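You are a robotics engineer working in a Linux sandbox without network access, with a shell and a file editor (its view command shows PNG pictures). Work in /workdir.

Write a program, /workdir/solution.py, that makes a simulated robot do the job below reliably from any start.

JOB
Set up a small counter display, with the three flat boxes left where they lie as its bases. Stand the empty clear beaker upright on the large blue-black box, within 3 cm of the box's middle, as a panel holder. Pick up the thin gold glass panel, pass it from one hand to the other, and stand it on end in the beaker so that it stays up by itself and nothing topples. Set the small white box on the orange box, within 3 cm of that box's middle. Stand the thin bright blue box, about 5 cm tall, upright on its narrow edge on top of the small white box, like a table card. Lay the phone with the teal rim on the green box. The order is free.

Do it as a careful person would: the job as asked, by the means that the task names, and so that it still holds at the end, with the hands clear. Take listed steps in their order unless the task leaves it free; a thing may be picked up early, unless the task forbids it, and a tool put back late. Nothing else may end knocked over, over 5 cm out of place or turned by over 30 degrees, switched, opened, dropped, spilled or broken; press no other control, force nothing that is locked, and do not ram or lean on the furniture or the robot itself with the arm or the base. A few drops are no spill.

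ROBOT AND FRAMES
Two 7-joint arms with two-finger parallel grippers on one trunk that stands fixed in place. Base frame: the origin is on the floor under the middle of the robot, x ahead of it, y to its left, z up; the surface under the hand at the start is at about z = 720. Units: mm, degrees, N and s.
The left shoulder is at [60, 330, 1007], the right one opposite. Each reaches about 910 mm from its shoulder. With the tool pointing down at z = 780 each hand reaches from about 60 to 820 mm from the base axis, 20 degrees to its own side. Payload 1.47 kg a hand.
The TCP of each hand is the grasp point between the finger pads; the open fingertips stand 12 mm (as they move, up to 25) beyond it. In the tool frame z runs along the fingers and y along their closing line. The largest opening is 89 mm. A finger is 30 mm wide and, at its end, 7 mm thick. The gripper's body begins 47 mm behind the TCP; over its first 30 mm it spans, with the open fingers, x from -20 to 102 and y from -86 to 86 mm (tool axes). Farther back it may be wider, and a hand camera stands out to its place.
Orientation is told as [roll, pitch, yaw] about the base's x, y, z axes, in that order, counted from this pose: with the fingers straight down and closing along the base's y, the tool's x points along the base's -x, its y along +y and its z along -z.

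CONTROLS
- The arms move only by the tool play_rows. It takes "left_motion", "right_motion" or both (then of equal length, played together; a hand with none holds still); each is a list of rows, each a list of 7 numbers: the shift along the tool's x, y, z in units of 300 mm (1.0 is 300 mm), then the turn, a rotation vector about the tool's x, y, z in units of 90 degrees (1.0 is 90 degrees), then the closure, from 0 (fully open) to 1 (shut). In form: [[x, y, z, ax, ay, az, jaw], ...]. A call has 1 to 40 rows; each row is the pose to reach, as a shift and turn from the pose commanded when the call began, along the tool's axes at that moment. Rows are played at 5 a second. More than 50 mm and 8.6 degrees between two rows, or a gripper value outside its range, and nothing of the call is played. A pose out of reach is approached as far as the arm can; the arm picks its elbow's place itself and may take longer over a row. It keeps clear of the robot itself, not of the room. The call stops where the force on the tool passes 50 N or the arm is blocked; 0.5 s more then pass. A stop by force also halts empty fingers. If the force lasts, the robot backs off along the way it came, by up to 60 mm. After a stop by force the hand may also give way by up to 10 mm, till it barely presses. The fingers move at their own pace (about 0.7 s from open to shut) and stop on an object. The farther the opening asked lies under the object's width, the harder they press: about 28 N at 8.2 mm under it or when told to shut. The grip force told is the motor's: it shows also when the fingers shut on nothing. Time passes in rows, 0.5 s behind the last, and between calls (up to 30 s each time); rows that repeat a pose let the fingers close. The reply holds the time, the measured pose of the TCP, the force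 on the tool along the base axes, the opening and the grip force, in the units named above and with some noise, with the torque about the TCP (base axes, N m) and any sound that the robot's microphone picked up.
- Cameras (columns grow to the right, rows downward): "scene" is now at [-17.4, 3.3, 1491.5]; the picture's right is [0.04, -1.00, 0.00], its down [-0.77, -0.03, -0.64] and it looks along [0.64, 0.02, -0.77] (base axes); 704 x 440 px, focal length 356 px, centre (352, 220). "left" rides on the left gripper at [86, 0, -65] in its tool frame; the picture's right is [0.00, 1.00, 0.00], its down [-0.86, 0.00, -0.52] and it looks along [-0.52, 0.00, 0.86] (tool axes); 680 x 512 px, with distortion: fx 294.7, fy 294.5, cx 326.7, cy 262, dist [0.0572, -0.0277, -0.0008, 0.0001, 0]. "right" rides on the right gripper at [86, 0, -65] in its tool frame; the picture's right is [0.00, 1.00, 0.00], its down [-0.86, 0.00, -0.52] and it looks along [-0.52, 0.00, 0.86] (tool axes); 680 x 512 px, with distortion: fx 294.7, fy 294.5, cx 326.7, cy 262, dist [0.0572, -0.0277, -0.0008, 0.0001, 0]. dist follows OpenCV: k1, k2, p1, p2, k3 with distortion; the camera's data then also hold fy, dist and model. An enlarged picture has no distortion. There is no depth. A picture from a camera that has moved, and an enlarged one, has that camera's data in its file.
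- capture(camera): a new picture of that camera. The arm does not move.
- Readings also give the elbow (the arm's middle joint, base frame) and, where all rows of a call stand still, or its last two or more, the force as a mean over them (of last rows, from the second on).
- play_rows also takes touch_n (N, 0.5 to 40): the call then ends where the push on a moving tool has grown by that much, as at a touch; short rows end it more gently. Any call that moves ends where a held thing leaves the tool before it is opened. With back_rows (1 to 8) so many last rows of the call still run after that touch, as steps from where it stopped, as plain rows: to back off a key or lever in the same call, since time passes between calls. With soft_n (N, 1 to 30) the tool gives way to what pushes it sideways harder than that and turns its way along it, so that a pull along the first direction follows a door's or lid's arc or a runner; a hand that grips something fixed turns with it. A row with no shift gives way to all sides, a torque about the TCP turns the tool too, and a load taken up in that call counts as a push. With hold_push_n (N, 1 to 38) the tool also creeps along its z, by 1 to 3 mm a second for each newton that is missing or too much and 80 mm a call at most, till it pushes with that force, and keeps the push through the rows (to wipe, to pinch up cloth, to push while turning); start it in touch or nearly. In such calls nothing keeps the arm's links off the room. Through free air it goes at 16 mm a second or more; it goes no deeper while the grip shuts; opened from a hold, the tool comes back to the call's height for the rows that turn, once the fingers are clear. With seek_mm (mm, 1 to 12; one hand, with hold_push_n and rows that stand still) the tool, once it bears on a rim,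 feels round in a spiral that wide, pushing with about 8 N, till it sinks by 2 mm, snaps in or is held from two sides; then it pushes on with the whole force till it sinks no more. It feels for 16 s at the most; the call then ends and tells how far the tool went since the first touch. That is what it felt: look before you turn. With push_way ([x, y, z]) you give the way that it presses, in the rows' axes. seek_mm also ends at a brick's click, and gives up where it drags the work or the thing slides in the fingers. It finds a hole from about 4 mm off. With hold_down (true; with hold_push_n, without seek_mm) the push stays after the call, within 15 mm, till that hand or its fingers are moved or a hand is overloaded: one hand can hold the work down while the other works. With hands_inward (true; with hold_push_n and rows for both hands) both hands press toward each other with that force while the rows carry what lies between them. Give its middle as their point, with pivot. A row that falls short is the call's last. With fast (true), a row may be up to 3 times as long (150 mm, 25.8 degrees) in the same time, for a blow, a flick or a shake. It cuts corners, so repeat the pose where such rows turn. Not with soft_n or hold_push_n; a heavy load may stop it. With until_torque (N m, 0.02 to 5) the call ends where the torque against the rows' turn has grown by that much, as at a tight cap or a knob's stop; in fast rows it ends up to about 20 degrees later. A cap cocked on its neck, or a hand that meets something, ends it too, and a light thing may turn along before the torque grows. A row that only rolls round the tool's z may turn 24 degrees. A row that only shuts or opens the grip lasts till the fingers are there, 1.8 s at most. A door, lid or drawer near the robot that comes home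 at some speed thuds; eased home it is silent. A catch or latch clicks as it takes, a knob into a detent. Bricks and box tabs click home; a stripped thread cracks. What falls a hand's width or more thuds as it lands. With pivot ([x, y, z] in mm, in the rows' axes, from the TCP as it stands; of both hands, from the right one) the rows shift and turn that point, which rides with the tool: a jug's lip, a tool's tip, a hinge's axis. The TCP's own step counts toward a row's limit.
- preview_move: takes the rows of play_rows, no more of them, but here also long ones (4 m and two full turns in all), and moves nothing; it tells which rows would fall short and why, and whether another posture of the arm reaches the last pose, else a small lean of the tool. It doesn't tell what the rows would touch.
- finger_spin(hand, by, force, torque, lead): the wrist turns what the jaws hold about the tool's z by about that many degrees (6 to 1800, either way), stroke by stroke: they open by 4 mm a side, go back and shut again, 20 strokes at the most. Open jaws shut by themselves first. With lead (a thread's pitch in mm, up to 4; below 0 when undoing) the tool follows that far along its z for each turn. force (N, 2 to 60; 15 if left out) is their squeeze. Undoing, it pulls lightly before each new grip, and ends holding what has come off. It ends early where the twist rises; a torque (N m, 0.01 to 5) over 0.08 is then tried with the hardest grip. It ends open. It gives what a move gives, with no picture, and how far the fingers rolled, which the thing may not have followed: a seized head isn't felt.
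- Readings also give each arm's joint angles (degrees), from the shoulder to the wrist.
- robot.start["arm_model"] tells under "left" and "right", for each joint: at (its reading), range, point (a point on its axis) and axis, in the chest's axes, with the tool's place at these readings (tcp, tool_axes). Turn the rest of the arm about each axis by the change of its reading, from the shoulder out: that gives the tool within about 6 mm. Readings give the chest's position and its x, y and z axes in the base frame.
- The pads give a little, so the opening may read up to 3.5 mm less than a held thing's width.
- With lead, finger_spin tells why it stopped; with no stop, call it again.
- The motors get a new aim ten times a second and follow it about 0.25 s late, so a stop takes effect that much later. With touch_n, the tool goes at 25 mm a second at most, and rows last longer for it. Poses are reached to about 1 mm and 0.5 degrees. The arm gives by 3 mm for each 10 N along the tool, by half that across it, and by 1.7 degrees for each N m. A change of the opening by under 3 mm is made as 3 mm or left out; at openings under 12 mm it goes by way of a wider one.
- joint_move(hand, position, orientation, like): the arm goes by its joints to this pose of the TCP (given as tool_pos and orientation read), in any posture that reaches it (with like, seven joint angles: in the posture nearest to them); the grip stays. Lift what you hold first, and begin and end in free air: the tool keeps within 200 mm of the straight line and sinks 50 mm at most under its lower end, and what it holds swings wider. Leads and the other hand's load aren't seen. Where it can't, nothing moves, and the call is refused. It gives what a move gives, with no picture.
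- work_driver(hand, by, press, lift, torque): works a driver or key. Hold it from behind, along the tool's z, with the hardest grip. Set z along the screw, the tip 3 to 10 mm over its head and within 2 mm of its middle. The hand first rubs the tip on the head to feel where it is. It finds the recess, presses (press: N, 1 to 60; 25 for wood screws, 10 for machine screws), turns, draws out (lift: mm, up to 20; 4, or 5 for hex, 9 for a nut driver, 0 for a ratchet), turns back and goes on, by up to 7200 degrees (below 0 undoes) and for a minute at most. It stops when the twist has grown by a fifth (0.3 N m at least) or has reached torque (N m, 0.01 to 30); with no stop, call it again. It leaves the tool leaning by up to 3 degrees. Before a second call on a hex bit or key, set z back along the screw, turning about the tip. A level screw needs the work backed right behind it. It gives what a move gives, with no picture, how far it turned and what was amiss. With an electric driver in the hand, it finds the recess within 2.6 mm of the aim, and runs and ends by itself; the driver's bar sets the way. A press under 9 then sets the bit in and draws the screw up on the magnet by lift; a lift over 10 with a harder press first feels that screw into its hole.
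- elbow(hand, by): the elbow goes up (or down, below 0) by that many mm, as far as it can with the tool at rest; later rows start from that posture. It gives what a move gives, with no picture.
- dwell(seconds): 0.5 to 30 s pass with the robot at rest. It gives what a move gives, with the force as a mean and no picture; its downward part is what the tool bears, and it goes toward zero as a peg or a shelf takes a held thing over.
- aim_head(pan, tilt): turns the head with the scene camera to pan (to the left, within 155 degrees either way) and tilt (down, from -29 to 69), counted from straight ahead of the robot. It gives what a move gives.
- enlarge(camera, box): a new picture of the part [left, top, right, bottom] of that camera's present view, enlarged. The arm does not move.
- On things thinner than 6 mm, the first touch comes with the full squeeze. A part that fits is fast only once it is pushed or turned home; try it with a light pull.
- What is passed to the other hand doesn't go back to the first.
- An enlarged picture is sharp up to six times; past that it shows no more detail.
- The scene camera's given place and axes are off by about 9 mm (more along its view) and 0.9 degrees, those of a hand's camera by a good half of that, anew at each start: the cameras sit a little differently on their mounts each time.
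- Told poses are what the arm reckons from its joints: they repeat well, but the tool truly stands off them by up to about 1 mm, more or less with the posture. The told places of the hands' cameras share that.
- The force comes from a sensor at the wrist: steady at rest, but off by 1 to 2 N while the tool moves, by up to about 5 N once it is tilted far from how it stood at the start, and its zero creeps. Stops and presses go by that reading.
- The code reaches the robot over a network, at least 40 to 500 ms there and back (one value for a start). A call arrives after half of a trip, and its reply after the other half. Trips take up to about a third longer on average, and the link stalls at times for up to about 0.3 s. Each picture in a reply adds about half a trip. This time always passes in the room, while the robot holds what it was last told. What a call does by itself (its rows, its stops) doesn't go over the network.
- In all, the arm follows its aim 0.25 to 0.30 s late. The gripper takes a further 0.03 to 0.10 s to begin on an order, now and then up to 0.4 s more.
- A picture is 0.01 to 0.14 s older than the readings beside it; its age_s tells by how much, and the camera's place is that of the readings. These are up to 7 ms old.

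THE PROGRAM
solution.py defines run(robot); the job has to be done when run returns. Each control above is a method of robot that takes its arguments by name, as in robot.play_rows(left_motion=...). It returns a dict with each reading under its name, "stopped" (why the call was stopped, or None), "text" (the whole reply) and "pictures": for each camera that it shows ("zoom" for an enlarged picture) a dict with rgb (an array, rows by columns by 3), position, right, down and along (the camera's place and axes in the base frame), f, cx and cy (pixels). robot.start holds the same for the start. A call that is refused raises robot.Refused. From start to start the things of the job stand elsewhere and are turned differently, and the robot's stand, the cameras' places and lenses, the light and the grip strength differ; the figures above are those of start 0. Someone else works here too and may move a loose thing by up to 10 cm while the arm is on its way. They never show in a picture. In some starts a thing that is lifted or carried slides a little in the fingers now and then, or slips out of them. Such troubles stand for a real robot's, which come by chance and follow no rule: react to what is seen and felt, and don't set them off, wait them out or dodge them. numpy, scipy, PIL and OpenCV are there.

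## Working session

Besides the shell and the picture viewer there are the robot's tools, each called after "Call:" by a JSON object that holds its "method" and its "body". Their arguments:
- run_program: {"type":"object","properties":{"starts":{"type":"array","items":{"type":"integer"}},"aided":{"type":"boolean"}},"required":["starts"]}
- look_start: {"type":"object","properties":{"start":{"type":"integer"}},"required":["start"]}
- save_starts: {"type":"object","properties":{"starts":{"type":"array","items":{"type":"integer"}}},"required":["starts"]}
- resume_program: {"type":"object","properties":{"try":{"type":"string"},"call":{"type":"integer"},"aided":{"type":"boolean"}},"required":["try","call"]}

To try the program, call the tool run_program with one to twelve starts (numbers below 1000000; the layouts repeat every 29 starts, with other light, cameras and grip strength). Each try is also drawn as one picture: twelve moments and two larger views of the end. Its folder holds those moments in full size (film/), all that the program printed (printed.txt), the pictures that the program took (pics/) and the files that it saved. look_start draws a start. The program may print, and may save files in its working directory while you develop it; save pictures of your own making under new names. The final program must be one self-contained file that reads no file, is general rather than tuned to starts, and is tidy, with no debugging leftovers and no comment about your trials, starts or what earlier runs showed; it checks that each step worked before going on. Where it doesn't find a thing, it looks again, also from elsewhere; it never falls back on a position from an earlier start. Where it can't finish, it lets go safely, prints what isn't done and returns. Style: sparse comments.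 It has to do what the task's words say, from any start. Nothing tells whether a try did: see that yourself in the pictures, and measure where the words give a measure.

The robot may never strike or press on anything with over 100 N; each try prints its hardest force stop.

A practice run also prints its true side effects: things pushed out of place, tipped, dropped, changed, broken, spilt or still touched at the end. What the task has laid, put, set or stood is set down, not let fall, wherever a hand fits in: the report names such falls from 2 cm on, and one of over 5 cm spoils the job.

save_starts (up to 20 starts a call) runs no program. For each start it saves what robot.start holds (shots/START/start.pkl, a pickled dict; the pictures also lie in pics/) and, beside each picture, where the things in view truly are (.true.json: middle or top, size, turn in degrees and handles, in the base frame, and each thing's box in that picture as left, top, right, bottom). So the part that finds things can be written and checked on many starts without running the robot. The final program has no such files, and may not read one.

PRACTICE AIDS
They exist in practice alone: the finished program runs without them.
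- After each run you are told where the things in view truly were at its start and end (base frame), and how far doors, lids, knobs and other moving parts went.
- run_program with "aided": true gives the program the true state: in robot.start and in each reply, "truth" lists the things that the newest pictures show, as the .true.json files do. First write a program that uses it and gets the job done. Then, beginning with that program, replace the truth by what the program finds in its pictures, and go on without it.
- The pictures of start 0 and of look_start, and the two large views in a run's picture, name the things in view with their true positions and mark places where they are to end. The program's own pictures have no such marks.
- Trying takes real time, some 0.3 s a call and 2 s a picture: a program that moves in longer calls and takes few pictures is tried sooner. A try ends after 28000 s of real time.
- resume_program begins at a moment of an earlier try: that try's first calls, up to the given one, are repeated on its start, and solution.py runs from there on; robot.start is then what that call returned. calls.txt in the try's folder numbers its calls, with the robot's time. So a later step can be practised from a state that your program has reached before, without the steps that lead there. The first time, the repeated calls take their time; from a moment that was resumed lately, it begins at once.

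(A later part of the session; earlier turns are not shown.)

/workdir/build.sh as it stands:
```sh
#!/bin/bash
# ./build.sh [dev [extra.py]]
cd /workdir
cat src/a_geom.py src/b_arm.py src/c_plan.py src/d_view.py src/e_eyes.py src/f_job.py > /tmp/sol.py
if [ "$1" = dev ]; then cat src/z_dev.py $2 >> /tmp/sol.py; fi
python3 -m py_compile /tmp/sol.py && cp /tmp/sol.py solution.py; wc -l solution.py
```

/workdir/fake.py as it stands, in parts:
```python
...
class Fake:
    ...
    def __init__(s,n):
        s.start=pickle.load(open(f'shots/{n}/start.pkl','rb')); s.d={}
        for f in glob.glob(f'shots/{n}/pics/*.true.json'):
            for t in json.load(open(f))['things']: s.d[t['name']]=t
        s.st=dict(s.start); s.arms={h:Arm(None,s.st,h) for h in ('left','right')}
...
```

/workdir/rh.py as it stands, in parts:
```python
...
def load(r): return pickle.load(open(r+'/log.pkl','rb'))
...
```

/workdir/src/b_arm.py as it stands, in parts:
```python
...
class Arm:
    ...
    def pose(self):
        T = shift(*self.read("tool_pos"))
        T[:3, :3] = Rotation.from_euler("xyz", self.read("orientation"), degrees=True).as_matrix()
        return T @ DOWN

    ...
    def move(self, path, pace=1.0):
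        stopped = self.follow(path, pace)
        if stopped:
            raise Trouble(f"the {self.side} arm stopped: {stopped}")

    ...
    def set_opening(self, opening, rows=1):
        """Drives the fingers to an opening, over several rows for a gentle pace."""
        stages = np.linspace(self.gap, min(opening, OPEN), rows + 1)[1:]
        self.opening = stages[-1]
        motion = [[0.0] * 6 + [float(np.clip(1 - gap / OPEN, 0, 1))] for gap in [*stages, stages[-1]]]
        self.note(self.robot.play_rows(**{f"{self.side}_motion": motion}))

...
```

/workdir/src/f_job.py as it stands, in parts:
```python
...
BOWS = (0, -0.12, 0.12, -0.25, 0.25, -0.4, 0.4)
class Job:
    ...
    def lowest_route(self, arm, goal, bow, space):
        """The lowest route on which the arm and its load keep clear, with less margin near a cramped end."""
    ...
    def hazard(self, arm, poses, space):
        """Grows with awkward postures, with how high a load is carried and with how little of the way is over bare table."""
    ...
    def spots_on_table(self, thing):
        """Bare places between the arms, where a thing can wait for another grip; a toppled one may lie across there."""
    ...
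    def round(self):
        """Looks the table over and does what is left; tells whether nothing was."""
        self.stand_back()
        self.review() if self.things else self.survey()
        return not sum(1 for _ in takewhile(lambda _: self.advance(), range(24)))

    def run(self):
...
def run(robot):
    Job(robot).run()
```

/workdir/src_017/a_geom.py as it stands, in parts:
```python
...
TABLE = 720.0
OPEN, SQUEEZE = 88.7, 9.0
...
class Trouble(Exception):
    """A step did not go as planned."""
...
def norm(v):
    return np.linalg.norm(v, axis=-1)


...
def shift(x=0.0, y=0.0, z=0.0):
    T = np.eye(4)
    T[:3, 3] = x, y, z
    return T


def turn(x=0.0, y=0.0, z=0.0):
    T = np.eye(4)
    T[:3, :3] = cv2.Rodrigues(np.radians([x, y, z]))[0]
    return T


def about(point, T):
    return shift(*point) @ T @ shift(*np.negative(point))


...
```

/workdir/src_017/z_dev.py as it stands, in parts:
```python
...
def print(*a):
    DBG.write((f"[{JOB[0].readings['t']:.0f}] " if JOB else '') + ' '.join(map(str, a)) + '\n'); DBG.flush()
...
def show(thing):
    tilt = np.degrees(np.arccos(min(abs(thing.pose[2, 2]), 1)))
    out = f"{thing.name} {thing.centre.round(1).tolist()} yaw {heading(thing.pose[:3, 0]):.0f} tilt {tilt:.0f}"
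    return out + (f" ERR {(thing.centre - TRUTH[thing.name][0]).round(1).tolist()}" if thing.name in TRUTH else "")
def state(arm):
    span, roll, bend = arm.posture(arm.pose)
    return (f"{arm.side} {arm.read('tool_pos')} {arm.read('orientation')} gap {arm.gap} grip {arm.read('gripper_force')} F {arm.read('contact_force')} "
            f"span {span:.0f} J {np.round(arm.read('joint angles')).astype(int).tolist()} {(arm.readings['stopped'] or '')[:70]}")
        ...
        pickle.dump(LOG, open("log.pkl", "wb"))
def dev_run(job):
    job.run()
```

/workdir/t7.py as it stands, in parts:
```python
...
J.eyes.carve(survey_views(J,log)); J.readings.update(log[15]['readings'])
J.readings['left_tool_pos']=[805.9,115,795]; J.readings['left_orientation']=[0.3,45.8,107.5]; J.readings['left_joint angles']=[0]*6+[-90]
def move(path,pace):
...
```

```bash
cd /workdir && export OMP_NUM_THREADS=1 OPENBLAS_NUM_THREADS=1 && cat > mkinject.py <<'EOF'
import pickle,sys
S=eval(sys.argv[1])
keys={tuple(round(v) for v in pickle.load(open(f'shots/{n}/start.pkl','rb'))['left_tool_pos']):s for n,s in S.items()}
open('extra.py','w').write('SCEN='+repr(keys)+'''
def dev_run(job):
    here=np.array(job.readings["left_tool_pos"])
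    scen=[s for k,s in SCEN.items() if norm(here-k)<3]
    print("scenario",scen)
    if scen:
        name,passed,mode,value,height=scen[0]; inner=Job.travel; state=[]
        def travel(self,arm,goal):
            if arm.load and arm.load.name==name and (name!="panel" or self.passed==passed) and not state:
                state.append(1)
                if mode=="route":
                    space=self.space(); legs=min((self.lowest_route(arm,goal,b,space) for b in BOWS),key=lambda l:self.hazard(arm,l[1],space))
                    path=np.vstack(legs)[1:]; k=max(int(len(path)*value),1)
                    arm.move(path[:k]); print("DROP",show(arm.load)); arm.opening=OPEN; arm.move(path[k:k+5] if len(path)>k else path[-1:])
                elif mode=="offset":
                    inner(self,arm,shift(*value,height)@goal); print("DROP",show(arm.load)); arm.set_opening(OPEN)
                else:
                    sp=self.spots_on_table(arm.load); p=sp.poses[np.argmin(sp.costs)][:3,3]
                    T=about(arm.load.centre,turn(*value*arm.pose[:3,0]))@arm.pose
                    T=shift(*(np.array([p[0],p[1],TABLE+height])-arm.load.centre))@T
                    inner(self,arm,T); print("DROP",show(arm.load)); arm.set_opening(OPEN)
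                arm.opening=0.0; arm.readings[arm.side+"_gripper_force"]=0
                raise Trouble("injected drop")
            return inner(self,arm,goal)
        Job.travel=travel
    job.run()
''')
EOF
python3 mkinject.py "{0:('panel',False,'bare',0,110),2:('panel',True,'bare',0,170),3:('panel',True,'route',0.6,0),5:('blue box',0,'bare',50,90),8:('blue box',0,'route',0.5,0),9:('white box',0,'bare',55,75),11:('beaker',0,'route',0.45,0),12:('beaker',0,'bare',35,130),13:('phone',0,'offset',(0,50),20),15:('panel',False,'route',0.4,0)}" && ./build.sh dev extra.py
```

```text
1474 solution.py
```

Call:
{"method": "run_program", "body": {"starts": [0,2,3,5,8,9,11,12,13,15,140,144], "aided": true}}

```text
start 0: the program ran to its end; ended at 450 s after 233 calls; force stops 0; side effects: none; picture: runs/017_start0/film.png
truly, at the start (base frame, mm): clear water beaker middle [490.0, -150.0, 778.0], turned 90.0 degrees; screen box middle [503.0, 10.0, 737.0], turned -29.0 degrees; gold glass back middle [730.0, -50.0, 816.0], turned 90.0 degrees; wipes box middle [650.0, 269.0, 733.0], turned -74.0 degrees; back cover box middle [433.0, 334.0, 732.0], turned 25.0 degrees; blue flux box middle [604.0, 388.0, 745.0], turned -52.0 degrees; teal phone middle [735.0, 63.0, 724.0], turned -99.0 degrees; battery box middle [514.0, -360.0, 731.0], turned 20.0 degrees
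truly, at the end (base frame, mm): clear water beaker middle [503.0, 11.0, 813.0], turned -120.0 degrees; screen box middle [503.0, 10.0, 737.0], turned -29.0 degrees; gold glass back middle [587.0, -159.0, 721.0], turned 94.0 degrees; wipes box middle [431.0, 335.0, 758.0], turned -65.0 degrees; back cover box middle [433.0, 334.0, 732.0], turned 25.0 degrees; blue flux box middle [432.0, 336.0, 796.0], turned -65.0 degrees; teal phone middle [514.0, -360.0, 746.0], turned -160.0 degrees; battery box middle [514.0, -360.0, 731.0], turned 20.0 degrees; red phone middle [500.0, 600.0, 724.0], turned 90.0 degrees; charge key middle [666.0, -575.0, 742.0], slid to -0.0 (shut 0.0, open 2.0)
truly, parts that move: charge key slides from 0 (shut) to 2 (open) mm: -0 at the start, -0 to -0 on the way, -0 at the end; new phone battery pull tab turns from -9 (shut) to 180 (open) degrees: -9 at the start, -9 to -9 on the way, -9 at the end; ports drawer slides from 0 (shut) to 105 (open) mm: 0 at the start, 0 to 0 on the way, 0 at the end; brackets drawer slides from 0 (shut) to 105 (open) mm: 0 at the start, 0 to 0 on the way, 0 at the end; new phone battery lead turns from -10 (shut) to 170 (open) degrees: -0.1 at the start, -0.1 to -0.1 on the way, -0.1 at the end; alcohol pump dish slides from 0 (shut) to 4 (open) mm: -0 at the start, -0 to -0 on the way, -0 at the end; flat phone battery lead turns from -10 (shut) to 170 (open) degrees: -0.1 at the start, -0.1 to -0.1 on the way, -0.1 at the end; scrap drawer slides from 0 (shut) to 105 (open) mm: 0 at the start, 0 to 0 on the way, 0 at the end

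start 2: the program ran to its end; ended at 712 s after 289 calls; force stops 0; side effects: glued back was dropped, not set down; picture: runs/017_start2/film.png
truly, at the start (base frame, mm): clear water beaker middle [540.0, -150.0, 778.0], turned 90.0 degrees; screen box middle [506.0, 92.0, 737.0], turned -5.0 degrees; gold glass back middle [780.0, -50.0, 816.0], turned 90.0 degrees; wipes box middle [703.0, 278.0, 733.0], turned 86.0 degrees; back cover box middle [466.0, 325.0, 732.0], turned -9.0 degrees; blue flux box middle [694.0, 353.0, 745.0], turned 140.0 degrees; teal phone middle [734.0, 124.0, 724.0], turned -70.0 degrees; battery box middle [484.0, -303.0, 731.0], turned -132.0 degrees
truly, at the end (base frame, mm): clear water beaker middle [505.0, 92.0, 813.0], turned 85.0 degrees; screen box middle [506.0, 92.0, 737.0], turned -5.0 degrees; gold glass back middle [612.0, -49.0, 721.0], turned 10.0 degrees; wipes box middle [463.0, 327.0, 758.0], turned 171.0 degrees; back cover box middle [466.0, 325.0, 732.0], turned -9.0 degrees; blue flux box middle [464.0, 329.0, 796.0], turned 82.0 degrees; teal phone middle [485.0, -304.0, 746.0], turned -131.0 degrees; battery box middle [484.0, -303.0, 731.0], turned -132.0 degrees; red phone middle [550.0, 600.0, 724.0], turned 90.0 degrees
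truly, parts that move: new phone battery pull tab turns from -9 (shut) to 180 (open) degrees: -9 at the start, -9 to -9 on the way, -9 at the end; ports drawer slides from 0 (shut) to 105 (open) mm: 0 at the start, 0 to 0 on the way, 0 at the end; charge key slides from 0 (shut) to 2 (open) mm: -0 at the start, -0 to -0 on the way, -0 at the end; alcohol pump dish slides from 0 (shut) to 4 (open) mm: -0 at the start, -0 to -0 on the way, -0 at the end; brackets drawer slides from 0 (shut) to 105 (open) mm: 0 at the start, 0 to 0 on the way, 0 at the end; scrap drawer slides from 0 (shut) to 105 (open) mm: 0 at the start, 0 to 0 on the way, 0 at the end; new phone battery lead turns from -10 (shut) to 170 (open) degrees: -0.1 at the start, -0.1 to -0.1 on the way, -0.1 at the end; cameras drawer slides from 0 (shut) to 105 (open) mm: 0 at the start, 0 to 0 on the way, 0 at the end

start 3: the program ran to its end; ended at 696 s after 314 calls; force stops 0; side effects: glued back is still touched; picture: runs/017_start3/film.png
truly, at the start (base frame, mm): clear water beaker middle [390.0, -200.0, 778.0], turned 90.0 degrees; screen box middle [315.0, 63.0, 737.0], turned -15.0 degrees; gold glass back middle [630.0, -100.0, 816.0], turned 90.0 degrees; wipes box middle [574.0, 235.0, 733.0], turned 143.0 degrees; back cover box middle [395.0, 284.0, 732.0], turned 145.0 degrees; blue flux box middle [623.0, 334.0, 745.0], turned 104.0 degrees; teal phone middle [684.0, 136.0, 724.0], turned 178.0 degrees; battery box middle [436.0, -374.0, 731.0], turned -124.0 degrees; cotton bud pot middle [630.0, -100.0, 767.0], turned 90.0 degrees
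truly, at the end (base frame, mm): clear water beaker middle [310.0, 66.0, 813.0], turned -106.0 degrees; screen box middle [315.0, 63.0, 737.0], turned -15.0 degrees; gold glass back middle [96.0, 80.0, 741.0], turned -147.0 degrees; wipes box middle [393.0, 287.0, 758.0], turned 144.0 degrees; back cover box middle [395.0, 284.0, 732.0], turned 145.0 degrees; blue flux box middle [393.0, 284.0, 796.0], turned 144.0 degrees; teal phone middle [434.0, -375.0, 746.0], turned -124.0 degrees; battery box middle [436.0, -374.0, 731.0], turned -124.0 degrees; red phone middle [400.0, 550.0, 724.0], turned 90.0 degrees; charge key middle [566.0, -625.0, 742.0], slid to -0.0 (shut 0.0, open 2.0); battery charger middle [605.0, -580.0, 732.0], turned -90.0 degrees; blue circuit board middle [590.0, 610.0, 721.0], turned 102.0 degrees; gold phone middle [605.0, -350.0, 723.0], turned -180.0 degrees
truly, parts that move: charge key slides from 0 (shut) to 2 (open) mm: -0 at the start, -0 to -0 on the way, -0 at the end; new phone battery pull tab turns from -9 (shut) to 180 (open) degrees: -9 at the start, -9 to -9 on the way, -9 at the end; ports drawer slides from 0 (shut) to 105 (open) mm: 0 at the start, 0 to 0 on the way, 0 at the end; brackets drawer slides from 0 (shut) to 105 (open) mm: 0 at the start, 0 to 0 on the way, 0 at the end; scrap drawer slides from 0 (shut) to 105 (open) mm: 0 at the start, 0 to 0 on the way, 0 at the end; new phone battery lead turns from -10 (shut) to 170 (open) degrees: -0.1 at the start, -0.1 to -0.1 on the way, -0.1 at the end; cameras drawer slides from 0 (shut) to 105 (open) mm: 0 at the start, 0 to 0 on the way, 0 at the end; alcohol pump dish slides from 0 (shut) to 4 (open) mm: -0 at the start, -0 to -0 on the way, -0 at the end

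start 5: the program ran to its end; ended at 313 s after 139 calls; force stops 0; side effects: none; picture: runs/017_start5/film.png
truly, at the start (base frame, mm): clear water beaker middle [540.0, -150.0, 778.0], turned 90.0 degrees; screen box middle [498.0, 2.0, 737.0], turned 59.0 degrees; gold glass back middle [780.0, -50.0, 816.0], turned 90.0 degrees; wipes box middle [651.0, 281.0, 733.0], turned 6.0 degrees; back cover box middle [522.0, 327.0, 732.0], turned -143.0 degrees; blue flux box middle [703.0, 373.0, 745.0], turned -66.0 degrees; teal phone middle [619.0, 168.0, 724.0], turned 92.0 degrees; battery box middle [487.0, -316.0, 731.0], turned -61.0 degrees
truly, at the end (base frame, mm): clear water beaker middle [500.0, 0.0, 813.0], turned 149.0 degrees; screen box middle [498.0, 2.0, 737.0], turned 59.0 degrees; gold glass back middle [500.0, 0.0, 857.0], turned -42.0 degrees; wipes box middle [522.0, 327.0, 758.0], turned -53.0 degrees; back cover box middle [523.0, 327.0, 732.0], turned -143.0 degrees; blue flux box middle [522.0, 328.0, 796.0], turned -54.0 degrees; teal phone middle [486.0, -318.0, 746.0], turned -62.0 degrees; battery box middle [487.0, -316.0, 731.0], turned -61.0 degrees; red phone middle [550.0, 600.0, 724.0], turned 90.0 degrees
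truly, parts that move: new phone battery pull tab turns from -9 (shut) to 180 (open) degrees: -9 at the start, -9 to -9 on the way, -9 at the end; ports drawer slides from 0 (shut) to 105 (open) mm: 0 at the start, 0 to 0 on the way, 0 at the end; charge key slides from 0 (shut) to 2 (open) mm: -0 at the start, -0 to -0 on the way, -0 at the end; alcohol pump dish slides from 0 (shut) to 4 (open) mm: -0 at the start, -0 to -0 on the way, -0 at the end; flat phone battery lead turns from -10 (shut) to 170 (open) degrees: -0.1 at the start, -0.1 to -0.1 on the way, -0.1 at the end; brackets drawer slides from 0 (shut) to 105 (open) mm: 0 at the start, 0 to 0 on the way, 0 at the end; scrap drawer slides from 0 (shut) to 105 (open) mm: 0 at the start, 0 to 0 on the way, 0 at the end; cameras drawer slides from 0 (shut) to 105 (open) mm: 0 at the start, 0 to 0 on the way, 0 at the end

start 8: the program ran to its end; ended at 412 s after 183 calls; force stops 0; side effects: none; picture: runs/017_start8/film.png
truly, at the start (base frame, mm): clear water beaker middle [540.0, -150.0, 778.0], turned 90.0 degrees; screen box middle [485.0, 97.0, 737.0], turned 49.0 degrees; gold glass back middle [780.0, -50.0, 816.0], turned 90.0 degrees; wipes box middle [713.0, 284.0, 733.0], turned -119.0 degrees; back cover box middle [468.0, 308.0, 732.0], turned 138.0 degrees; blue flux box middle [640.0, 346.0, 745.0], turned 1.0 degrees; teal phone middle [742.0, 93.0, 724.0], turned -14.0 degrees; battery box middle [557.0, -302.0, 731.0], turned -99.0 degrees
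truly, at the end (base frame, mm): clear water beaker middle [486.0, 96.0, 813.0], turned 140.0 degrees; screen box middle [485.0, 97.0, 737.0], turned 49.0 degrees; gold glass back middle [486.0, 96.0, 857.0], turned 17.0 degrees; wipes box middle [467.0, 309.0, 758.0], turned -42.0 degrees; back cover box middle [468.0, 308.0, 732.0], turned 138.0 degrees; blue flux box middle [467.0, 308.0, 796.0], turned -132.0 degrees; teal phone middle [560.0, -303.0, 746.0], turned 66.0 degrees; battery box middle [557.0, -302.0, 731.0], turned -99.0 degrees; red phone middle [550.0, 600.0, 724.0], turned 90.0 degrees
truly, parts that move: new phone battery pull tab turns from -9 (shut) to 180 (open) degrees: -9 at the start, -9 to -9 on the way, -9 at the end; ports drawer slides from 0 (shut) to 105 (open) mm: 0 at the start, 0 to 0 on the way, 0 at the end; charge key slides from 0 (shut) to 2 (open) mm: -0 at the start, -0 to -0 on the way, -0 at the end; alcohol pump dish slides from 0 (shut) to 4 (open) mm: -0 at the start, -0 to -0 on the way, -0 at the end; brackets drawer slides from 0 (shut) to 105 (open) mm: 0 at the start, 0 to 0 on the way, 0 at the end; scrap drawer slides from 0 (shut) to 105 (open) mm: 0 at the start, 0 to 0 on the way, 0 at the end; new phone battery lead turns from -10 (shut) to 170 (open) degrees: -0.1 at the start, -0.1 to -0.1 on the way, -0.1 at the end; heat dial turns from 0 (shut) to 270 (open) degrees: 0 at the start, 0 to 0 on the way, 0 at the end

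start 9: the program ran to its end; ended at 346 s after 149 calls; force stops 0; side effects: none; picture: runs/017_start9/film.png
truly, at the start (base frame, mm): clear water beaker middle [540.0, -200.0, 778.0], turned 90.0 degrees; screen box middle [560.0, 41.0, 737.0], turned -22.0 degrees; gold glass back middle [780.0, -100.0, 816.0], turned 90.0 degrees; wipes box middle [822.0, 222.0, 733.0], turned 90.0 degrees; back cover box middle [554.0, 262.0, 732.0], turned 135.0 degrees; blue flux box middle [732.0, 354.0, 745.0], turned -17.0 degrees; teal phone middle [753.0, 97.0, 724.0], turned 142.0 degrees; battery box middle [518.0, -372.0, 731.0], turned -125.0 degrees
truly, at the end (base frame, mm): clear water beaker middle [563.0, 40.0, 813.0], turned -96.0 degrees; screen box middle [560.0, 41.0, 737.0], turned -22.0 degrees; gold glass back middle [562.0, 41.0, 857.0], turned 179.0 degrees; wipes box middle [552.0, 260.0, 758.0], turned -45.0 degrees; back cover box middle [554.0, 262.0, 732.0], turned 135.0 degrees; blue flux box middle [552.0, 259.0, 796.0], turned 135.0 degrees; teal phone middle [519.0, -375.0, 746.0], turned -140.0 degrees; battery box middle [518.0, -372.0, 731.0], turned -125.0 degrees; red phone middle [550.0, 550.0, 724.0], turned 90.0 degrees
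truly, parts that move: new phone battery pull tab turns from -9 (shut) to 180 (open) degrees: -9 at the start, -9 to -9 on the way, -9 at the end; ports drawer slides from 0 (shut) to 105 (open) mm: 0 at the start, 0 to 0 on the way, 0 at the end; brackets drawer slides from 0 (shut) to 105 (open) mm: 0 at the start, 0 to 0 on the way, 0 at the end; alcohol pump dish slides from 0 (shut) to 4 (open) mm: -0 at the start, -0 to -0 on the way, -0 at the end; charge key slides from 0 (shut) to 2 (open) mm: -0 at the start, -0 to -0 on the way, -0 at the end; new phone battery lead turns from -10 (shut) to 170 (open) degrees: -0.1 at the start, -0.1 to -0.1 on the way, -0.1 at the end; scrap drawer slides from 0 (shut) to 105 (open) mm: 0 at the start, 0 to 0 on the way, 0 at the end; cameras drawer slides from 0 (shut) to 105 (open) mm: 0 at the start, 0 to 0 on the way, 0 at the end

start 11: the program ran to its end; ended at 364 s after 176 calls; force stops 0; side effects: none; picture: runs/017_start11/film.png
truly, at the start (base frame, mm): clear water beaker middle [490.0, -100.0, 778.0], turned 90.0 degrees; screen box middle [453.0, 83.0, 737.0], turned -49.0 degrees; gold glass back middle [730.0, 0.0, 816.0], turned 90.0 degrees; wipes box middle [529.0, 236.0, 733.0], turned -126.0 degrees; back cover box middle [500.0, 350.0, 732.0], turned 90.0 degrees; blue flux box middle [663.0, 374.0, 745.0], turned -59.0 degrees; teal phone middle [706.0, 189.0, 724.0], turned -95.0 degrees; battery box middle [447.0, -282.0, 731.0], turned 47.0 degrees
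truly, at the end (base frame, mm): clear water beaker middle [454.0, 84.0, 813.0], turned 123.0 degrees; screen box middle [453.0, 83.0, 737.0], turned -49.0 degrees; gold glass back middle [455.0, 84.0, 857.0], turned 9.0 degrees; wipes box middle [500.0, 350.0, 758.0], turned 180.0 degrees; back cover box middle [500.0, 350.0, 732.0], turned 90.0 degrees; blue flux box middle [500.0, 350.0, 796.0], turned -91.0 degrees; teal phone middle [446.0, -283.0, 746.0], turned -133.0 degrees; battery box middle [447.0, -282.0, 731.0], turned 47.0 degrees; red phone middle [500.0, 650.0, 724.0], turned 90.0 degrees; charge key middle [666.0, -525.0, 742.0], slid to -0.0 (shut 0.0, open 2.0)
truly, parts that move: charge key slides from 0 (shut) to 2 (open) mm: -0 at the start, -0 to -0 on the way, -0 at the end; new phone battery pull tab turns from -9 (shut) to 180 (open) degrees: -9 at the start, -9 to -9 on the way, -9 at the end; ports drawer slides from 0 (shut) to 105 (open) mm: 0 at the start, 0 to 0 on the way, 0 at the end; new phone battery lead turns from -10 (shut) to 170 (open) degrees: -0.1 at the start, -0.1 to -0.1 on the way, -0.1 at the end; alcohol pump dish slides from 0 (shut) to 4 (open) mm: -0 at the start, -0 to -0 on the way, -0 at the end; flat phone battery lead turns from -10 (shut) to 170 (open) degrees: -0.1 at the start, -0.1 to -0.1 on the way, -0.1 at the end; swivel cap turns from 0 (shut) to 360 (open) degrees: 0 at the start, 0 to 0 on the way, 0 at the end; brackets drawer slides from 0 (shut) to 105 (open) mm: 0 at the start, 0 to 0 on the way, 0 at the end

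start 12: the program ran to its end; ended at 678 s after 407 calls; force stops 0; side effects: beaker tipped; picture: runs/017_start12/film.png
truly, at the start (base frame, mm): clear water beaker middle [490.0, -150.0, 778.0], turned 90.0 degrees; screen box middle [521.0, 14.0, 737.0], turned -159.0 degrees; gold glass back middle [730.0, -50.0, 816.0], turned 90.0 degrees; wipes box middle [754.0, 220.0, 733.0], turned -160.0 degrees; back cover box middle [520.0, 330.0, 732.0], turned 43.0 degrees; blue flux box middle [728.0, 410.0, 745.0], turned 99.0 degrees; teal phone middle [577.0, 174.0, 724.0], turned 88.0 degrees; battery box middle [443.0, -360.0, 731.0], turned 117.0 degrees
truly, at the end (base frame, mm): clear water beaker middle [524.0, 15.0, 813.0], turned 27.0 degrees; screen box middle [521.0, 14.0, 737.0], turned -159.0 degrees; gold glass back middle [391.0, 265.0, 721.0], turned 139.0 degrees; wipes box middle [518.0, 332.0, 758.0], turned 43.0 degrees; back cover box middle [520.0, 330.0, 732.0], turned 43.0 degrees; blue flux box middle [520.0, 330.0, 796.0], turned 43.0 degrees; teal phone middle [445.0, -365.0, 746.0], turned -64.0 degrees; battery box middle [443.0, -360.0, 731.0], turned 117.0 degrees; red phone middle [500.0, 600.0, 724.0], turned 90.0 degrees; charge key middle [666.0, -575.0, 742.0], slid to -0.0 (shut 0.0, open 2.0)
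truly, parts that move: charge key slides from 0 (shut) to 2 (open) mm: -0 at the start, -0 to -0 on the way, -0 at the end; new phone battery pull tab turns from -9 (shut) to 180 (open) degrees: -9 at the start, -9 to -9 on the way, -9 at the end; ports drawer slides from 0 (shut) to 105 (open) mm: 0 at the start, 0 to 0 on the way, 0 at the end; brackets drawer slides from 0 (shut) to 105 (open) mm: 0 at the start, 0 to 0 on the way, 0 at the end; new phone battery lead turns from -10 (shut) to 170 (open) degrees: -0.1 at the start, -0.1 to -0.1 on the way, -0.1 at the end; alcohol pump dish slides from 0 (shut) to 4 (open) mm: -0 at the start, -0 to -0 on the way, -0 at the end; flat phone battery lead turns from -10 (shut) to 170 (open) degrees: -0.1 at the start, -0.1 to -0.1 on the way, -0.1 at the end

start 13: the program ran to its end; ended at 423 s after 218 calls; force stops 0; side effects: none; picture: runs/017_start13/film.png
truly, at the start (base frame, mm): clear water beaker middle [540.0, -100.0, 778.0], turned 90.0 degrees; screen box middle [593.0, 174.0, 737.0], turned 0.0 degrees; gold glass back middle [780.0, 0.0, 816.0], turned 90.0 degrees; wipes box middle [700.0, 290.0, 733.0], turned 90.0 degrees; back cover box middle [449.0, 326.0, 732.0], turned 172.0 degrees; blue flux box middle [613.0, 376.0, 745.0], turned 73.0 degrees; teal phone middle [735.0, 208.0, 724.0], turned 92.0 degrees; battery box middle [473.0, -225.0, 731.0], turned -160.0 degrees
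truly, at the end (base frame, mm): clear water beaker middle [597.0, 177.0, 813.0], turned -166.0 degrees; screen box middle [593.0, 174.0, 737.0], turned 0.0 degrees; gold glass back middle [596.0, 176.0, 857.0], turned -141.0 degrees; wipes box middle [448.0, 327.0, 758.0], turned 82.0 degrees; back cover box middle [449.0, 326.0, 732.0], turned 172.0 degrees; blue flux box middle [449.0, 326.0, 796.0], turned 83.0 degrees; teal phone middle [473.0, -226.0, 746.0], turned 20.0 degrees; battery box middle [473.0, -225.0, 731.0], turned -160.0 degrees; red phone middle [550.0, 650.0, 724.0], turned 90.0 degrees
truly, parts that move: new phone battery pull tab turns from -9 (shut) to 180 (open) degrees: -9 at the start, -9 to -9 on the way, -9 at the end; charge key slides from 0 (shut) to 2 (open) mm: -0 at the start, -0 to -0 on the way, -0 at the end; alcohol pump dish slides from 0 (shut) to 4 (open) mm: -0 at the start, -0 to -0 on the way, -0 at the end; flat phone battery lead turns from -10 (shut) to 170 (open) degrees: -0.1 at the start, -0.1 to -0.1 on the way, -0.1 at the end; swivel cap turns from 0 (shut) to 360 (open) degrees: 0 at the start, 0 to 0 on the way, 0 at the end; ports drawer slides from 0 (shut) to 105 (open) mm: 0 at the start, 0 to 0 on the way, 0 at the end; brackets drawer slides from 0 (shut) to 105 (open) mm: 0 at the start, 0 to 0 on the way, 0 at the end; scrap drawer slides from 0 (shut) to 105 (open) mm: 0 at the start, 0 to 0 on the way, 0 at the end

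start 15: the program ran to its end; ended at 506 s after 256 calls; force stops 0; side effects: none; picture: runs/017_start15/film.png
truly, at the start (base frame, mm): clear water beaker middle [540.0, -150.0, 778.0], turned 90.0 degrees; screen box middle [513.0, 34.0, 737.0], turned 161.0 degrees; gold glass back middle [780.0, -50.0, 816.0], turned 90.0 degrees; wipes box middle [741.0, 194.0, 733.0], turned 122.0 degrees; back cover box middle [557.0, 329.0, 732.0], turned 119.0 degrees; blue flux box middle [773.0, 411.0, 745.0], turned -177.0 degrees; teal phone middle [559.0, 193.0, 724.0], turned -88.0 degrees; battery box middle [458.0, -294.0, 731.0], turned 82.0 degrees
truly, at the end (base frame, mm): clear water beaker middle [512.0, 36.0, 813.0], turned -94.0 degrees; screen box middle [513.0, 34.0, 737.0], turned 161.0 degrees; gold glass back middle [702.0, -29.0, 721.0], turned 83.0 degrees; wipes box middle [558.0, 330.0, 758.0], turned -61.0 degrees; back cover box middle [557.0, 329.0, 732.0], turned 119.0 degrees; blue flux box middle [557.0, 331.0, 796.0], turned -151.0 degrees; teal phone middle [457.0, -295.0, 746.0], turned 81.0 degrees; battery box middle [458.0, -294.0, 731.0], turned 82.0 degrees; red phone middle [550.0, 600.0, 724.0], turned 90.0 degrees
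truly, parts that move: new phone battery pull tab turns from -9 (shut) to 180 (open) degrees: -9 at the start, -9 to -9 on the way, -9 at the end; ports drawer slides from 0 (shut) to 105 (open) mm: 0 at the start, 0 to 0 on the way, 0 at the end; charge key slides from 0 (shut) to 2 (open) mm: -0 at the start, -0 to -0 on the way, -0 at the end; alcohol pump dish slides from 0 (shut) to 4 (open) mm: -0 at the start, -0 to -0 on the way, -0 at the end; flat phone battery lead turns from -10 (shut) to 170 (open) degrees: -0.1 at the start, -0.1 to -0.1 on the way, -0.1 at the end; new phone battery lead turns from -10 (shut) to 170 (open) degrees: -0.1 at the start, -0.1 to -0.1 on the way, -0.1 at the end; old phone battery pull tab turns from -9 (shut) to 180 (open) degrees: -9 at the start, -9 to -9 on the way, -9 at the end; brackets drawer slides from 0 (shut) to 105 (open) mm: 0 at the start, 0 to 0 on the way, 0 at the end

start 140: the program ran to its end; ended at 311 s after 136 calls; force stops 0; side effects: none; picture: runs/017_start140/film.png
truly, at the start (base frame, mm): clear water beaker middle [490.0, -150.0, 778.0], turned 90.0 degrees; screen box middle [421.0, 67.0, 737.0], turned -38.0 degrees; gold glass back middle [730.0, -50.0, 816.0], turned 90.0 degrees; wipes box middle [602.0, 182.0, 733.0], turned -30.0 degrees; back cover box middle [413.0, 310.0, 732.0], turned 26.0 degrees; blue flux box middle [686.0, 332.0, 745.0], turned -73.0 degrees; teal phone middle [782.0, 185.0, 724.0], turned -19.0 degrees; battery box middle [439.0, -332.0, 731.0], turned -86.0 degrees; cotton bud pot middle [730.0, -50.0, 767.0], turned 90.0 degrees; black circuit board middle [700.0, -165.0, 721.0], turned 82.0 degrees
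truly, at the end (base frame, mm): clear water beaker middle [422.0, 67.0, 813.0], turned -128.0 degrees; screen box middle [421.0, 67.0, 737.0], turned -38.0 degrees; gold glass back middle [422.0, 66.0, 857.0], turned -105.0 degrees; wipes box middle [413.0, 311.0, 758.0], turned -64.0 degrees; back cover box middle [413.0, 310.0, 732.0], turned 26.0 degrees; blue flux box middle [413.0, 311.0, 796.0], turned -64.0 degrees; teal phone middle [441.0, -332.0, 746.0], turned -101.0 degrees; battery box middle [439.0, -332.0, 731.0], turned -86.0 degrees; red phone middle [500.0, 600.0, 724.0], turned 90.0 degrees; charge key middle [666.0, -575.0, 742.0], slid to -0.0 (shut 0.0, open 2.0)
truly, parts that move: charge key slides from 0 (shut) to 2 (open) mm: -0 at the start, -0 to -0 on the way, -0 at the end; new phone battery pull tab turns from -9 (shut) to 180 (open) degrees: -9 at the start, -9 to -9 on the way, -9 at the end; ports drawer slides from 0 (shut) to 105 (open) mm: 0 at the start, 0 to 0 on the way, 0 at the end; brackets drawer slides from 0 (shut) to 105 (open) mm: 0 at the start, 0 to 0 on the way, 0 at the end; new phone battery lead turns from -10 (shut) to 170 (open) degrees: -0.1 at the start, -0.1 to -0.1 on the way, -0.1 at the end; alcohol pump dish slides from 0 (shut) to 4 (open) mm: -0 at the start, -0 to -0 on the way, -0 at the end; flat phone battery lead turns from -10 (shut) to 170 (open) degrees: -0.1 at the start, -0.1 to -0.1 on the way, -0.1 at the end; scrap drawer slides from 0 (shut) to 105 (open) mm: 0 at the start, 0 to 0 on the way, 0 at the end

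start 144: the program ran to its end; ended at 290 s after 144 calls; force stops 0; side effects: none; picture: runs/017_start144/film.png
truly, at the start (base frame, mm): clear water beaker middle [490.0, -200.0, 778.0], turned 90.0 degrees; screen box middle [479.0, -58.0, 737.0], turned 97.0 degrees; gold glass back middle [730.0, -100.0, 816.0], turned 90.0 degrees; wipes box middle [650.0, 190.0, 733.0], turned 90.0 degrees; back cover box middle [513.0, 217.0, 732.0], turned -97.0 degrees; blue flux box middle [658.0, 345.0, 745.0], turned 108.0 degrees; teal phone middle [756.0, 67.0, 724.0], turned 148.0 degrees; battery box middle [492.0, -353.0, 731.0], turned 109.0 degrees
truly, at the end (base frame, mm): clear water beaker middle [479.0, -59.0, 813.0], turned -173.0 degrees; screen box middle [479.0, -58.0, 737.0], turned 97.0 degrees; gold glass back middle [478.0, -59.0, 857.0], turned -170.0 degrees; wipes box middle [514.0, 217.0, 758.0], turned 83.0 degrees; back cover box middle [513.0, 217.0, 732.0], turned -97.0 degrees; blue flux box middle [514.0, 217.0, 796.0], turned 83.0 degrees; teal phone middle [492.0, -352.0, 746.0], turned 109.0 degrees; battery box middle [492.0, -353.0, 731.0], turned 109.0 degrees; red phone middle [500.0, 550.0, 724.0], turned 90.0 degrees
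truly, parts that move: new phone battery pull tab turns from -9 (shut) to 180 (open) degrees: -9 at the start, -9 to -9 on the way, -9 at the end; ports drawer slides from 0 (shut) to 105 (open) mm: 0 at the start, 0 to 0 on the way, 0 at the end; brackets drawer slides from 0 (shut) to 105 (open) mm: 0 at the start, 0 to 0 on the way, 0 at the end; scrap drawer slides from 0 (shut) to 105 (open) mm: 0 at the start, 0 to 0 on the way, 0 at the end; new phone battery lead turns from -10 (shut) to 170 (open) degrees: -0.1 at the start, -0.1 to -0.1 on the way, -0.1 at the end; alcohol pump dish slides from 0 (shut) to 4 (open) mm: -0 at the start, -0 to -0 on the way, -0 at the end; cameras drawer slides from 0 (shut) to 105 (open) mm: 0 at the start, 0 to 0 on the way, 0 at the end; trays drawer slides from 0 (shut) to 105 (open) mm: 0 at the start, 0 to 0 on the way, 0 at the end
```

```bash
cd /workdir && for n in 0 2 3 5 8 9 11 12 13 15 140 144; do echo "== $n"; grep -E "DROP|Setback|Not |Traceback|< seek|SOUND" runs/017_start$n/dbg.txt | cut -c1-150 | head -14; done
```

```text
== 0
[176] DROP panel [585.2, -150.5, 829.8] yaw -0 tilt 0 ERR [-144.8, -100.5, 13.8]
[177] Setback: injected drop
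[240]   < seek True panel [588.5, -159.1, 721.0] yaw 6 tilt 0 ERR [0.5, 0.9, 0.0] cpu 1.7
[285] Setback: the grip on the panel failed
[310] Setback: the grip on the panel failed
[336] Setback: the grip on the panel failed
[361] Setback: the grip on the panel failed
[386] Setback: the grip on the panel failed
[410] Setback: the grip on the panel failed
[438] Setback: the grip on the panel failed
[449] Not done: the panel is not in its place at the beaker.
== 2
[281] DROP panel [511.0, -124.6, 889.6] yaw -19 tilt 30 ERR [31.0, -126.6, 10.6]
[281]     SOUND heard: thud
[282] Setback: injected drop
[370]   < seek True panel [587.0, -105.2, 721.0] yaw 128 tilt 0 ERR [1.0, -1.2, 0.0] cpu 1.6
[393] Setback: the grip on the panel failed
[429]     SOUND heard: thud
[433] Setback: the panel slipped out of the left hand
[504]   < seek True panel [611.8, -39.0, 721.0] yaw 101 tilt 0 ERR [0.8, -1.0, 0.0] 
[530] Setback: the grip on the panel failed
[572] Setback: the grip on the panel failed
[613] Setback: the grip on the panel failed
[655] Setback: the grip on the panel failed
[695] Setback: the grip on the panel failed
[709] Not done: the panel is not in its place at the beaker.
== 3
[137] Setback: the phone slipped out of the left hand
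[210]   < seek True phone [617.4, 108.4, 724.0] yaw 12 tilt 0 ERR [-0.6, 0.4, 0.0] 
[230] Setback: the phone slipped out of the right hand
[298]   < seek True phone [615.6, 108.0, 724.0] yaw 11 tilt 0 ERR [0.6, 1.0, 0.0] 
[438] DROP panel [444.0, -7.6, 985.8] yaw -49 tilt 79 ERR [-97.0, 141.4, 106.8]
[438]     SOUND heard: thud
[440] Setback: the panel slipped out of the left hand
[509]   < seek True panel [524.6, -108.2, 721.0] yaw 17 tilt 0 ERR [-2.4, -0.2, 0.0] cpu 1.8
[530] Setback: the grip on the panel failed
[571]     SOUND heard: thud
[572] Setback: the panel slipped out of the left hand
[640]   < seek False panel 
[695]   < seek False panel cpu 1.8
[695] Not done: the panel is not in its place at the beaker.
== 5
[205] Setback: the left arm stopped: it fell short
== 8
[172] DROP blue box [568.0, 260.0, 815.0] yaw -33 tilt 6 ERR [-72.0, -86.0, 70.0]
[174] Setback: the blue box slipped out of the left hand
[243]   < seek True blue box [579.7, 269.0, 745.0] yaw 153 tilt 0 ERR [-0.3, 0.0, 0.0] cpu 4.3
== 9
[189] Setback: the left arm stopped: it fell short
== 11
[86] DROP beaker [546.2, -0.2, 838.6] yaw -98 tilt 0 ERR [56.2, 99.8, 60.6]
[88] Setback: the beaker slipped out of the left hand
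[157]   < seek True beaker [542.0, 1.1, 777.5] yaw 0 tilt 0 ERR [-0.0, 1.1, -0.5] cpu 3.2
[358] Setback: the panel did not stay where it was set
== 12
[86] DROP beaker [610.1, -125.0, 850.2] yaw -0 tilt 35 ERR [120.1, 25.0, 72.2]
[88] Setback: injected drop
[154]   < seek True beaker [488.1, -219.0, 760.0] yaw 167 tilt 90 ERR [0.1, -2.0, 1.0] cpu 2.9
[238] Setback: the phone slipped out of the right hand
[300]   < seek True phone [444.7, -365.3, 746.0] yaw 117 tilt 0 ERR [-132.3, -539.3, 22.0] 
[430] Setback: the panel does not clear the beaker's rim
[467] Setback: the panel does not clear the beaker's rim
[503] Setback: the panel does not clear the beaker's rim
[542] Setback: the panel does not clear the beaker's rim
[578] Setback: the panel does not clear the beaker's rim
[618] Setback: the panel does not clear the beaker's rim
[657] Setback: the panel does not clear the beaker's rim
[675] Setback: the panel slipped out of the left hand
[675]     SOUND heard: thud
== 13
[128] DROP phone [472.1, -177.8, 804.4] yaw 20 tilt 0 ERR [-262.9, -385.8, 80.4]
[129] Setback: injected drop
[190]   < seek True phone [470.9, -180.0, 746.0] yaw 21 tilt 0 ERR [-2.1, -2.0, 0.0] 
[207] Setback: the phone slipped out of the left hand
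[270]   < seek True phone [470.3, -182.3, 746.0] yaw 22 tilt 0 ERR [-1.7, -2.3, 0.0] 
== 15
[233] DROP panel [655.5, -84.6, 871.6] yaw -7 tilt 12 ERR [-124.5, -34.6, 55.6]
[235] Setback: the panel slipped out of the right hand
[297]   < seek True panel [648.7, -85.2, 721.0] yaw 169 tilt 0 ERR [-0.3, -0.2, 0.0] cpu 1.6
[318] Setback: the grip on the panel failed
[348] Setback: the grip on the panel failed
[375] Setback: the grip on the panel failed
[401] Setback: the grip on the panel failed
[432] Setback: the grip on the panel failed
[463] Setback: the grip on the panel failed
[495] Setback: the grip on the panel failed
[505] Not done: the panel is not in its place at the beaker.
== 140
== 144
[240] Setback: a finger met something on its way around the phone
```

```bash
cd /workdir && sed -n '/\[240\]/,/\[311\]/p' runs/017_start0/dbg.txt | grep -v "travel\|plan\|track" | cut -c1-260 | head -30; echo; grep -A22 "^\[39[3-9]\].*Setback" runs/017_start2/dbg.txt | head -0; awk -F'[][]' '$2>=415 && $2<=433' runs/017_start2/dbg.txt | cut -c1-260 | head -30
```

```text
[240]   < sweep ['panel'] 
[240]   < seek True panel [588.5, -159.1, 721.0] yaw 6 tilt 0 ERR [0.5, 0.9, 0.0] cpu 1.7
[240]  < review [] cpu 4.3
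[240]  > pick_up (call 118 pic 34) phone right own 4.8 lean 30
[251]   < feel False right [712.2, 69.2, 744.3] [0.0, 29.7, 172.1] gap 88.7 grip 0.2 F [-0.8, 0.7, 0.4] span 607 J [26, 66, 16, 61, -53, 42, 75]  
[253]   < feel True right [712.7, 68.8, 738.7] [-0.1, 30.0, 172.0] gap 88.7 grip 0.8 F [-0.9, 0.6, 0.9] span 608 J [26, 66, 16, 61, -54, 41, 76] stopped in row 6 (right hand): the force on the tool changed by as muc 
[256]   < set_opening right 62 gap 71.3 grip 27.0 F [-0.8, 0.4, 0.5] 
[258]  > set_down (call 126 pic 35) phone right
[262]       truth phone ([515.0, -360.0, 782.0], -161.0, 2) [775.0, 790.0]
[265]    < feel False right [507.3, -337.4, 771.6] [-0.1, 29.8, 110.3] gap 71.3 grip 26.5 F [-0.8, 0.4, -1.5] span 343 J [5, 16, 2, 135, -58, 36, 127]  
[267]    < feel True right [507.0, -336.3, 766.5] [0.2, 30.4, 110.9] gap 71.3 grip 27.1 F [-0.9, 0.7, -0.2] span 343 J [6, 18, 2, 135, -59, 36, 129] stopped in row 7 (right hand): the force on the tool changed by as muc 
[267]   < lower True above goal 0.2 
[267]   > let_go (call 130 pic 36) phone [515.2, -358.0, 746.4] yaw 21 tilt 0 ERR [0.2, 2.0, -35.6]
[269]    < set_opening right 89 gap 88.3 grip 0.0 F [-0.8, 0.5, 0.1] 
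[271]       truth phone ([514.0, -360.0, 746.0], -160.0, 0) [742.0, 750.0]
[271]  > pick_up (call 133 pic 37) panel right own 0.2 lean 10
[280]   < feel False right [593.2, -207.0, 741.8] [0.0, 10.0, 95.6] gap 88.3 grip 0.1 F [-0.2, 0.4, 0.2] span 479 J [8, 36, 8, 107, -22, 41, 117]  
[282]   < feel True right [593.2, -207.2, 735.6] [0.0, 9.9, 95.6] gap 88.3 grip 0.2 F [-0.6, 0.3, 1.3] span 479 J [8, 36, 8, 107, -23, 40, 117] stopped in row 7 (right hand): the force on the tool changed by as muc 
[285]   < set_opening right 62 gap 61.7 grip 0.3 F [-0.3, 0.1, 0.9] 
[285]     !! left [361.4, 500.1, 1049.4] [-0.2, -0.1, -90.3] gap 88.7 grip 0.1 F [0.0, 0.0, -0.2] span 397 J [-29, -26, 0, 128, 0, 78, 60] stopped in row 4 (right hand): the held thing left the tool; the comma
[285]     !! right [594.5, -206.5, 744.9] [0.0, 9.9, 96.2] gap 61.7 grip 0.3 F [-0.3, 0.1, 0.9] span 479 J [8, 35, 8, 107, -22, 42, 116] stopped in row 4 (right hand): the held thing left the tool; the comma
[285] Setback: the grip on the panel failed
[287]  < set_opening right 82 gap 81.5 grip 0.1 F [-0.3, 0.3, 0.2] 
[289]  > review (call 142 pic 38) 
[292]  < review [] 
[292]  > pick_up (call 147 pic 42) panel right own 0.2 lean 10
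[304]   < feel False right [593.1, -207.2, 742.2] [-0.2, 10.0, 95.4] gap 88.3 grip 0.0 F [-0.1, 0.4, 0.3] span 478 J [9, 35, 8, 108, -22, 41, 117]  
[306]   < feel True right [592.4, -207.0, 735.3] [-0.1, 10.0, 95.4] gap 88.3 grip 0.2 F [0.0, 0.5, 1.1] span 478 J [9, 36, 7, 108, -22, 40, 117] stopped in row 7 (right hand): the force on the tool changed by as muc 
[310]   < set_opening right 62 gap 61.1 grip 0.5 F [-0.7, 0.0, 3.2] 
[310]     !! left [361.4, 500.1, 1049.4] [-0.2, -0.1, -90.3] gap 88.7 grip 0.0 F [0.3, 0.2, -0.1] span 397 J [-29, -26, 0, 128, 0, 78, 60] stopped in row 4 (right hand): the held thing left the tool; the comma

[416]   < travel left [547.2, -131.9, 816.0] [0.0, 38.0, -142.2] gap 88.8 grip 0.0 F [-1.3, -1.5, -0.5] span 590 J [45, 53, 17, 69, -55, 72, 117]  
[416]   < track True panel [584.2, -99.9, 721.0] yaw 128 tilt 0 ERR [-0.8, 1.1, 0.0] share [0.16, 0.11, 0.1, 0.89] 
[421]   < feel False left [544.7, -129.2, 743.9] [0.0, 38.0, -142.7] gap 88.8 grip 0.1 F [-1.6, -1.5, -0.2] span 588 J [46, 60, 15, 70, -57, 67, 122]  
[423]   < feel True left [545.4, -130.6, 739.0] [0.0, 38.0, -142.2] gap 88.8 grip 0.6 F [-1.6, -1.4, 0.2] span 592 J [46, 61, 14, 68, -57, 67, 122] stopped in row 7 (left hand): the force on the tool changed by as much 
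[427]   < set_opening left 62 gap 70.8 grip 26.6 F [-1.6, -1.6, 0.2] 
[429]  > stand_panel (call 178 pic 46) panel left
[429]     SOUND heard: thud
[433]     !! left [599.3, -36.8, 1034.7] [-13.4, 14.0, -172.1] gap 62.7 grip 0.1 F [-0.5, -0.4, -0.1] span 633 J [31, 44, 22, 47, -34, 95, 56] stopped in row 14 (left hand): the held thing left the tool; the comma
[433]     !! right [360.9, -500.4, 1050.0] [0.1, 0.3, 90.4] gap 88.8 grip 0.0 F [0.4, 0.0, -0.2] span 396 J [-29, -26, 0, 128, 0, 78, 60] stopped in row 14 (left hand): the held thing left the tool; the comma
[433] Setback: the panel slipped out of the left hand
[433]  > review (call 179 pic 46) 
```

```bash
cd /workdir && awk -F'[][]' '$2>=555 && $2<=573' runs/017_start3/dbg.txt | cut -c1-260 | head -24; echo ----; awk -F'[][]' '$2>=120 && $2<=138 || $2>=215 && $2<=231' runs/017_start3/dbg.txt | grep -v "plan\|!! " | cut -c1-240
```

```text
[556]   < feel True left [503.7, -60.2, 739.1] [0.0, 46.0, 108.2] gap 88.8 grip 0.0 F [0.1, -0.5, 0.4] span 404 J [34, 36, 4, 114, 113, 24, -143] stopped in row 7 (left hand): the force on the tool changed by as much 
[559]   < set_opening left 62 gap 70.9 grip 26.2 F [0.0, -0.3, 0.2] 
[561]  > stand_panel (call 252 pic 76) panel left
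[568]    < travel left [305.2, 45.3, 1023.9] [-0.1, -43.9, 87.1] gap 70.5 grip 25.1 F [0.4, 0.4, 0.6] span 509 J [44, 11, 22, 98, -24, 111, -27]  
[568]       truth panel ([306.0, 72.0, 968.0], 85.0, 87) [894.0, 1043.0]
[568]    < refit panel [305.6, 72.2, 968.9] yaw -3 tilt 87 ERR [-1.4, 1.2, 0.9] share [0.23] in hand [18.8  1.1 58.3] [-130.7   -0.5  -89.4] 
[568]    < track True beaker [304.4, 67.3, 812.5] yaw 164 tilt 0 ERR [-5.6, 0.3, -0.5] share [0.45, 0.32, 0.32, 0.93] 
[568]   < aim_panel seat [304.4  67.3 856.5] 
[571]     SOUND heard: thud
[572]     !! left [282.3, 44.1, 1013.7] [-18.1, -39.2, 99.4] gap 62.8 grip 0.1 F [0.7, 0.9, 0.6] span 467 J [46, 3, 24, 110, -26, 103, -14] stopped in row 1 (left hand): the held thing left the tool; the comman
[572]     !! right [360.3, -500.1, 1050.0] [0.0, 0.1, 90.0] gap 88.8 grip 0.0 F [-0.2, -0.2, 0.0] span 395 J [-30, -26, 0, 128, 0, 78, 60] stopped in row 1 (left hand): the held thing left the tool; the comman
[572] Setback: the panel slipped out of the left hand
[572]  > review (call 257 pic 78) 
----
[122]   < travel left [684.0, 148.7, 815.1] [-0.3, 30.3, 87.6] gap 88.8 grip 0.0 F [-0.4, -0.6, 0.5] span 555 J [13, 44, -7, 83, 42, 58, -109]  
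[122]       truth beaker ([310.0, 67.0, 813.0], -106.0, 0) [755.0, 870.0]
[122]   < track True phone [684.4, 137.7, 724.0] yaw -2 tilt 0 ERR [0.4, 1.7, 0.0] share [0.24, 0.45, 0.2, 0.84] 
[126]   < feel False left [684.4, 149.7, 744.8] [0.5, 30.1, 87.9] gap 88.8 grip 0.0 F [-0.3, -0.2, -0.1] span 560 J [13, 52, -7, 81, 46, 54, -114]  
[129]   < feel True left [684.7, 148.7, 737.8] [0.0, 30.1, 88.1] gap 88.8 grip 0.1 F [-0.1, -0.6, 0.4] span 558 J [13, 52, -6, 82, 46, 53, -114] stopped in row 8 (left hand): the force on the tool changed by as much 
[132]   < set_opening left 62 gap 70.9 grip 26.0 F [-0.6, -0.5, 0.0] 
[134]  > set_down (call 58 pic 14) phone left
[137] Setback: the phone slipped out of the left hand
[138]  < set_opening left 81 gap 80.9 grip 0.1 F [-0.2, -0.1, 0.2] 
[218]   < travel right [617.6, 109.2, 813.9] [-0.1, -9.9, 102.7] gap 88.8 grip 0.1 F [0.1, -0.2, -0.1] span 618 J [24, 58, 22, 58, -10, 62, 117]  
[218]   < track True phone [615.6, 106.8, 724.0] yaw 12 tilt 0 ERR [-2.4, -1.2, 0.0] share [0.72, 0.78, 0.73, 0.72] 
[222]   < feel False right [616.0, 107.5, 741.6] [-0.3, -10.1, 102.3] gap 88.8 grip 0.0 F [-0.1, 0.2, 0.3] span 613 J [24, 64, 22, 61, -12, 54, 118]  
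[224]   < feel True right [615.6, 106.2, 733.5] [0.2, -10.1, 102.2] gap 88.8 grip 0.0 F [-0.2, 0.2, 0.8] span 615 J [24, 65, 22, 60, -12, 54, 117] stopped in row 8 (right hand): the force on the tool changed by as muc 
[228]   < set_opening right 62 gap 71.2 grip 26.3 F [0.0, 0.1, 0.0] 
[230] Setback: the phone slipped out of the right hand
```

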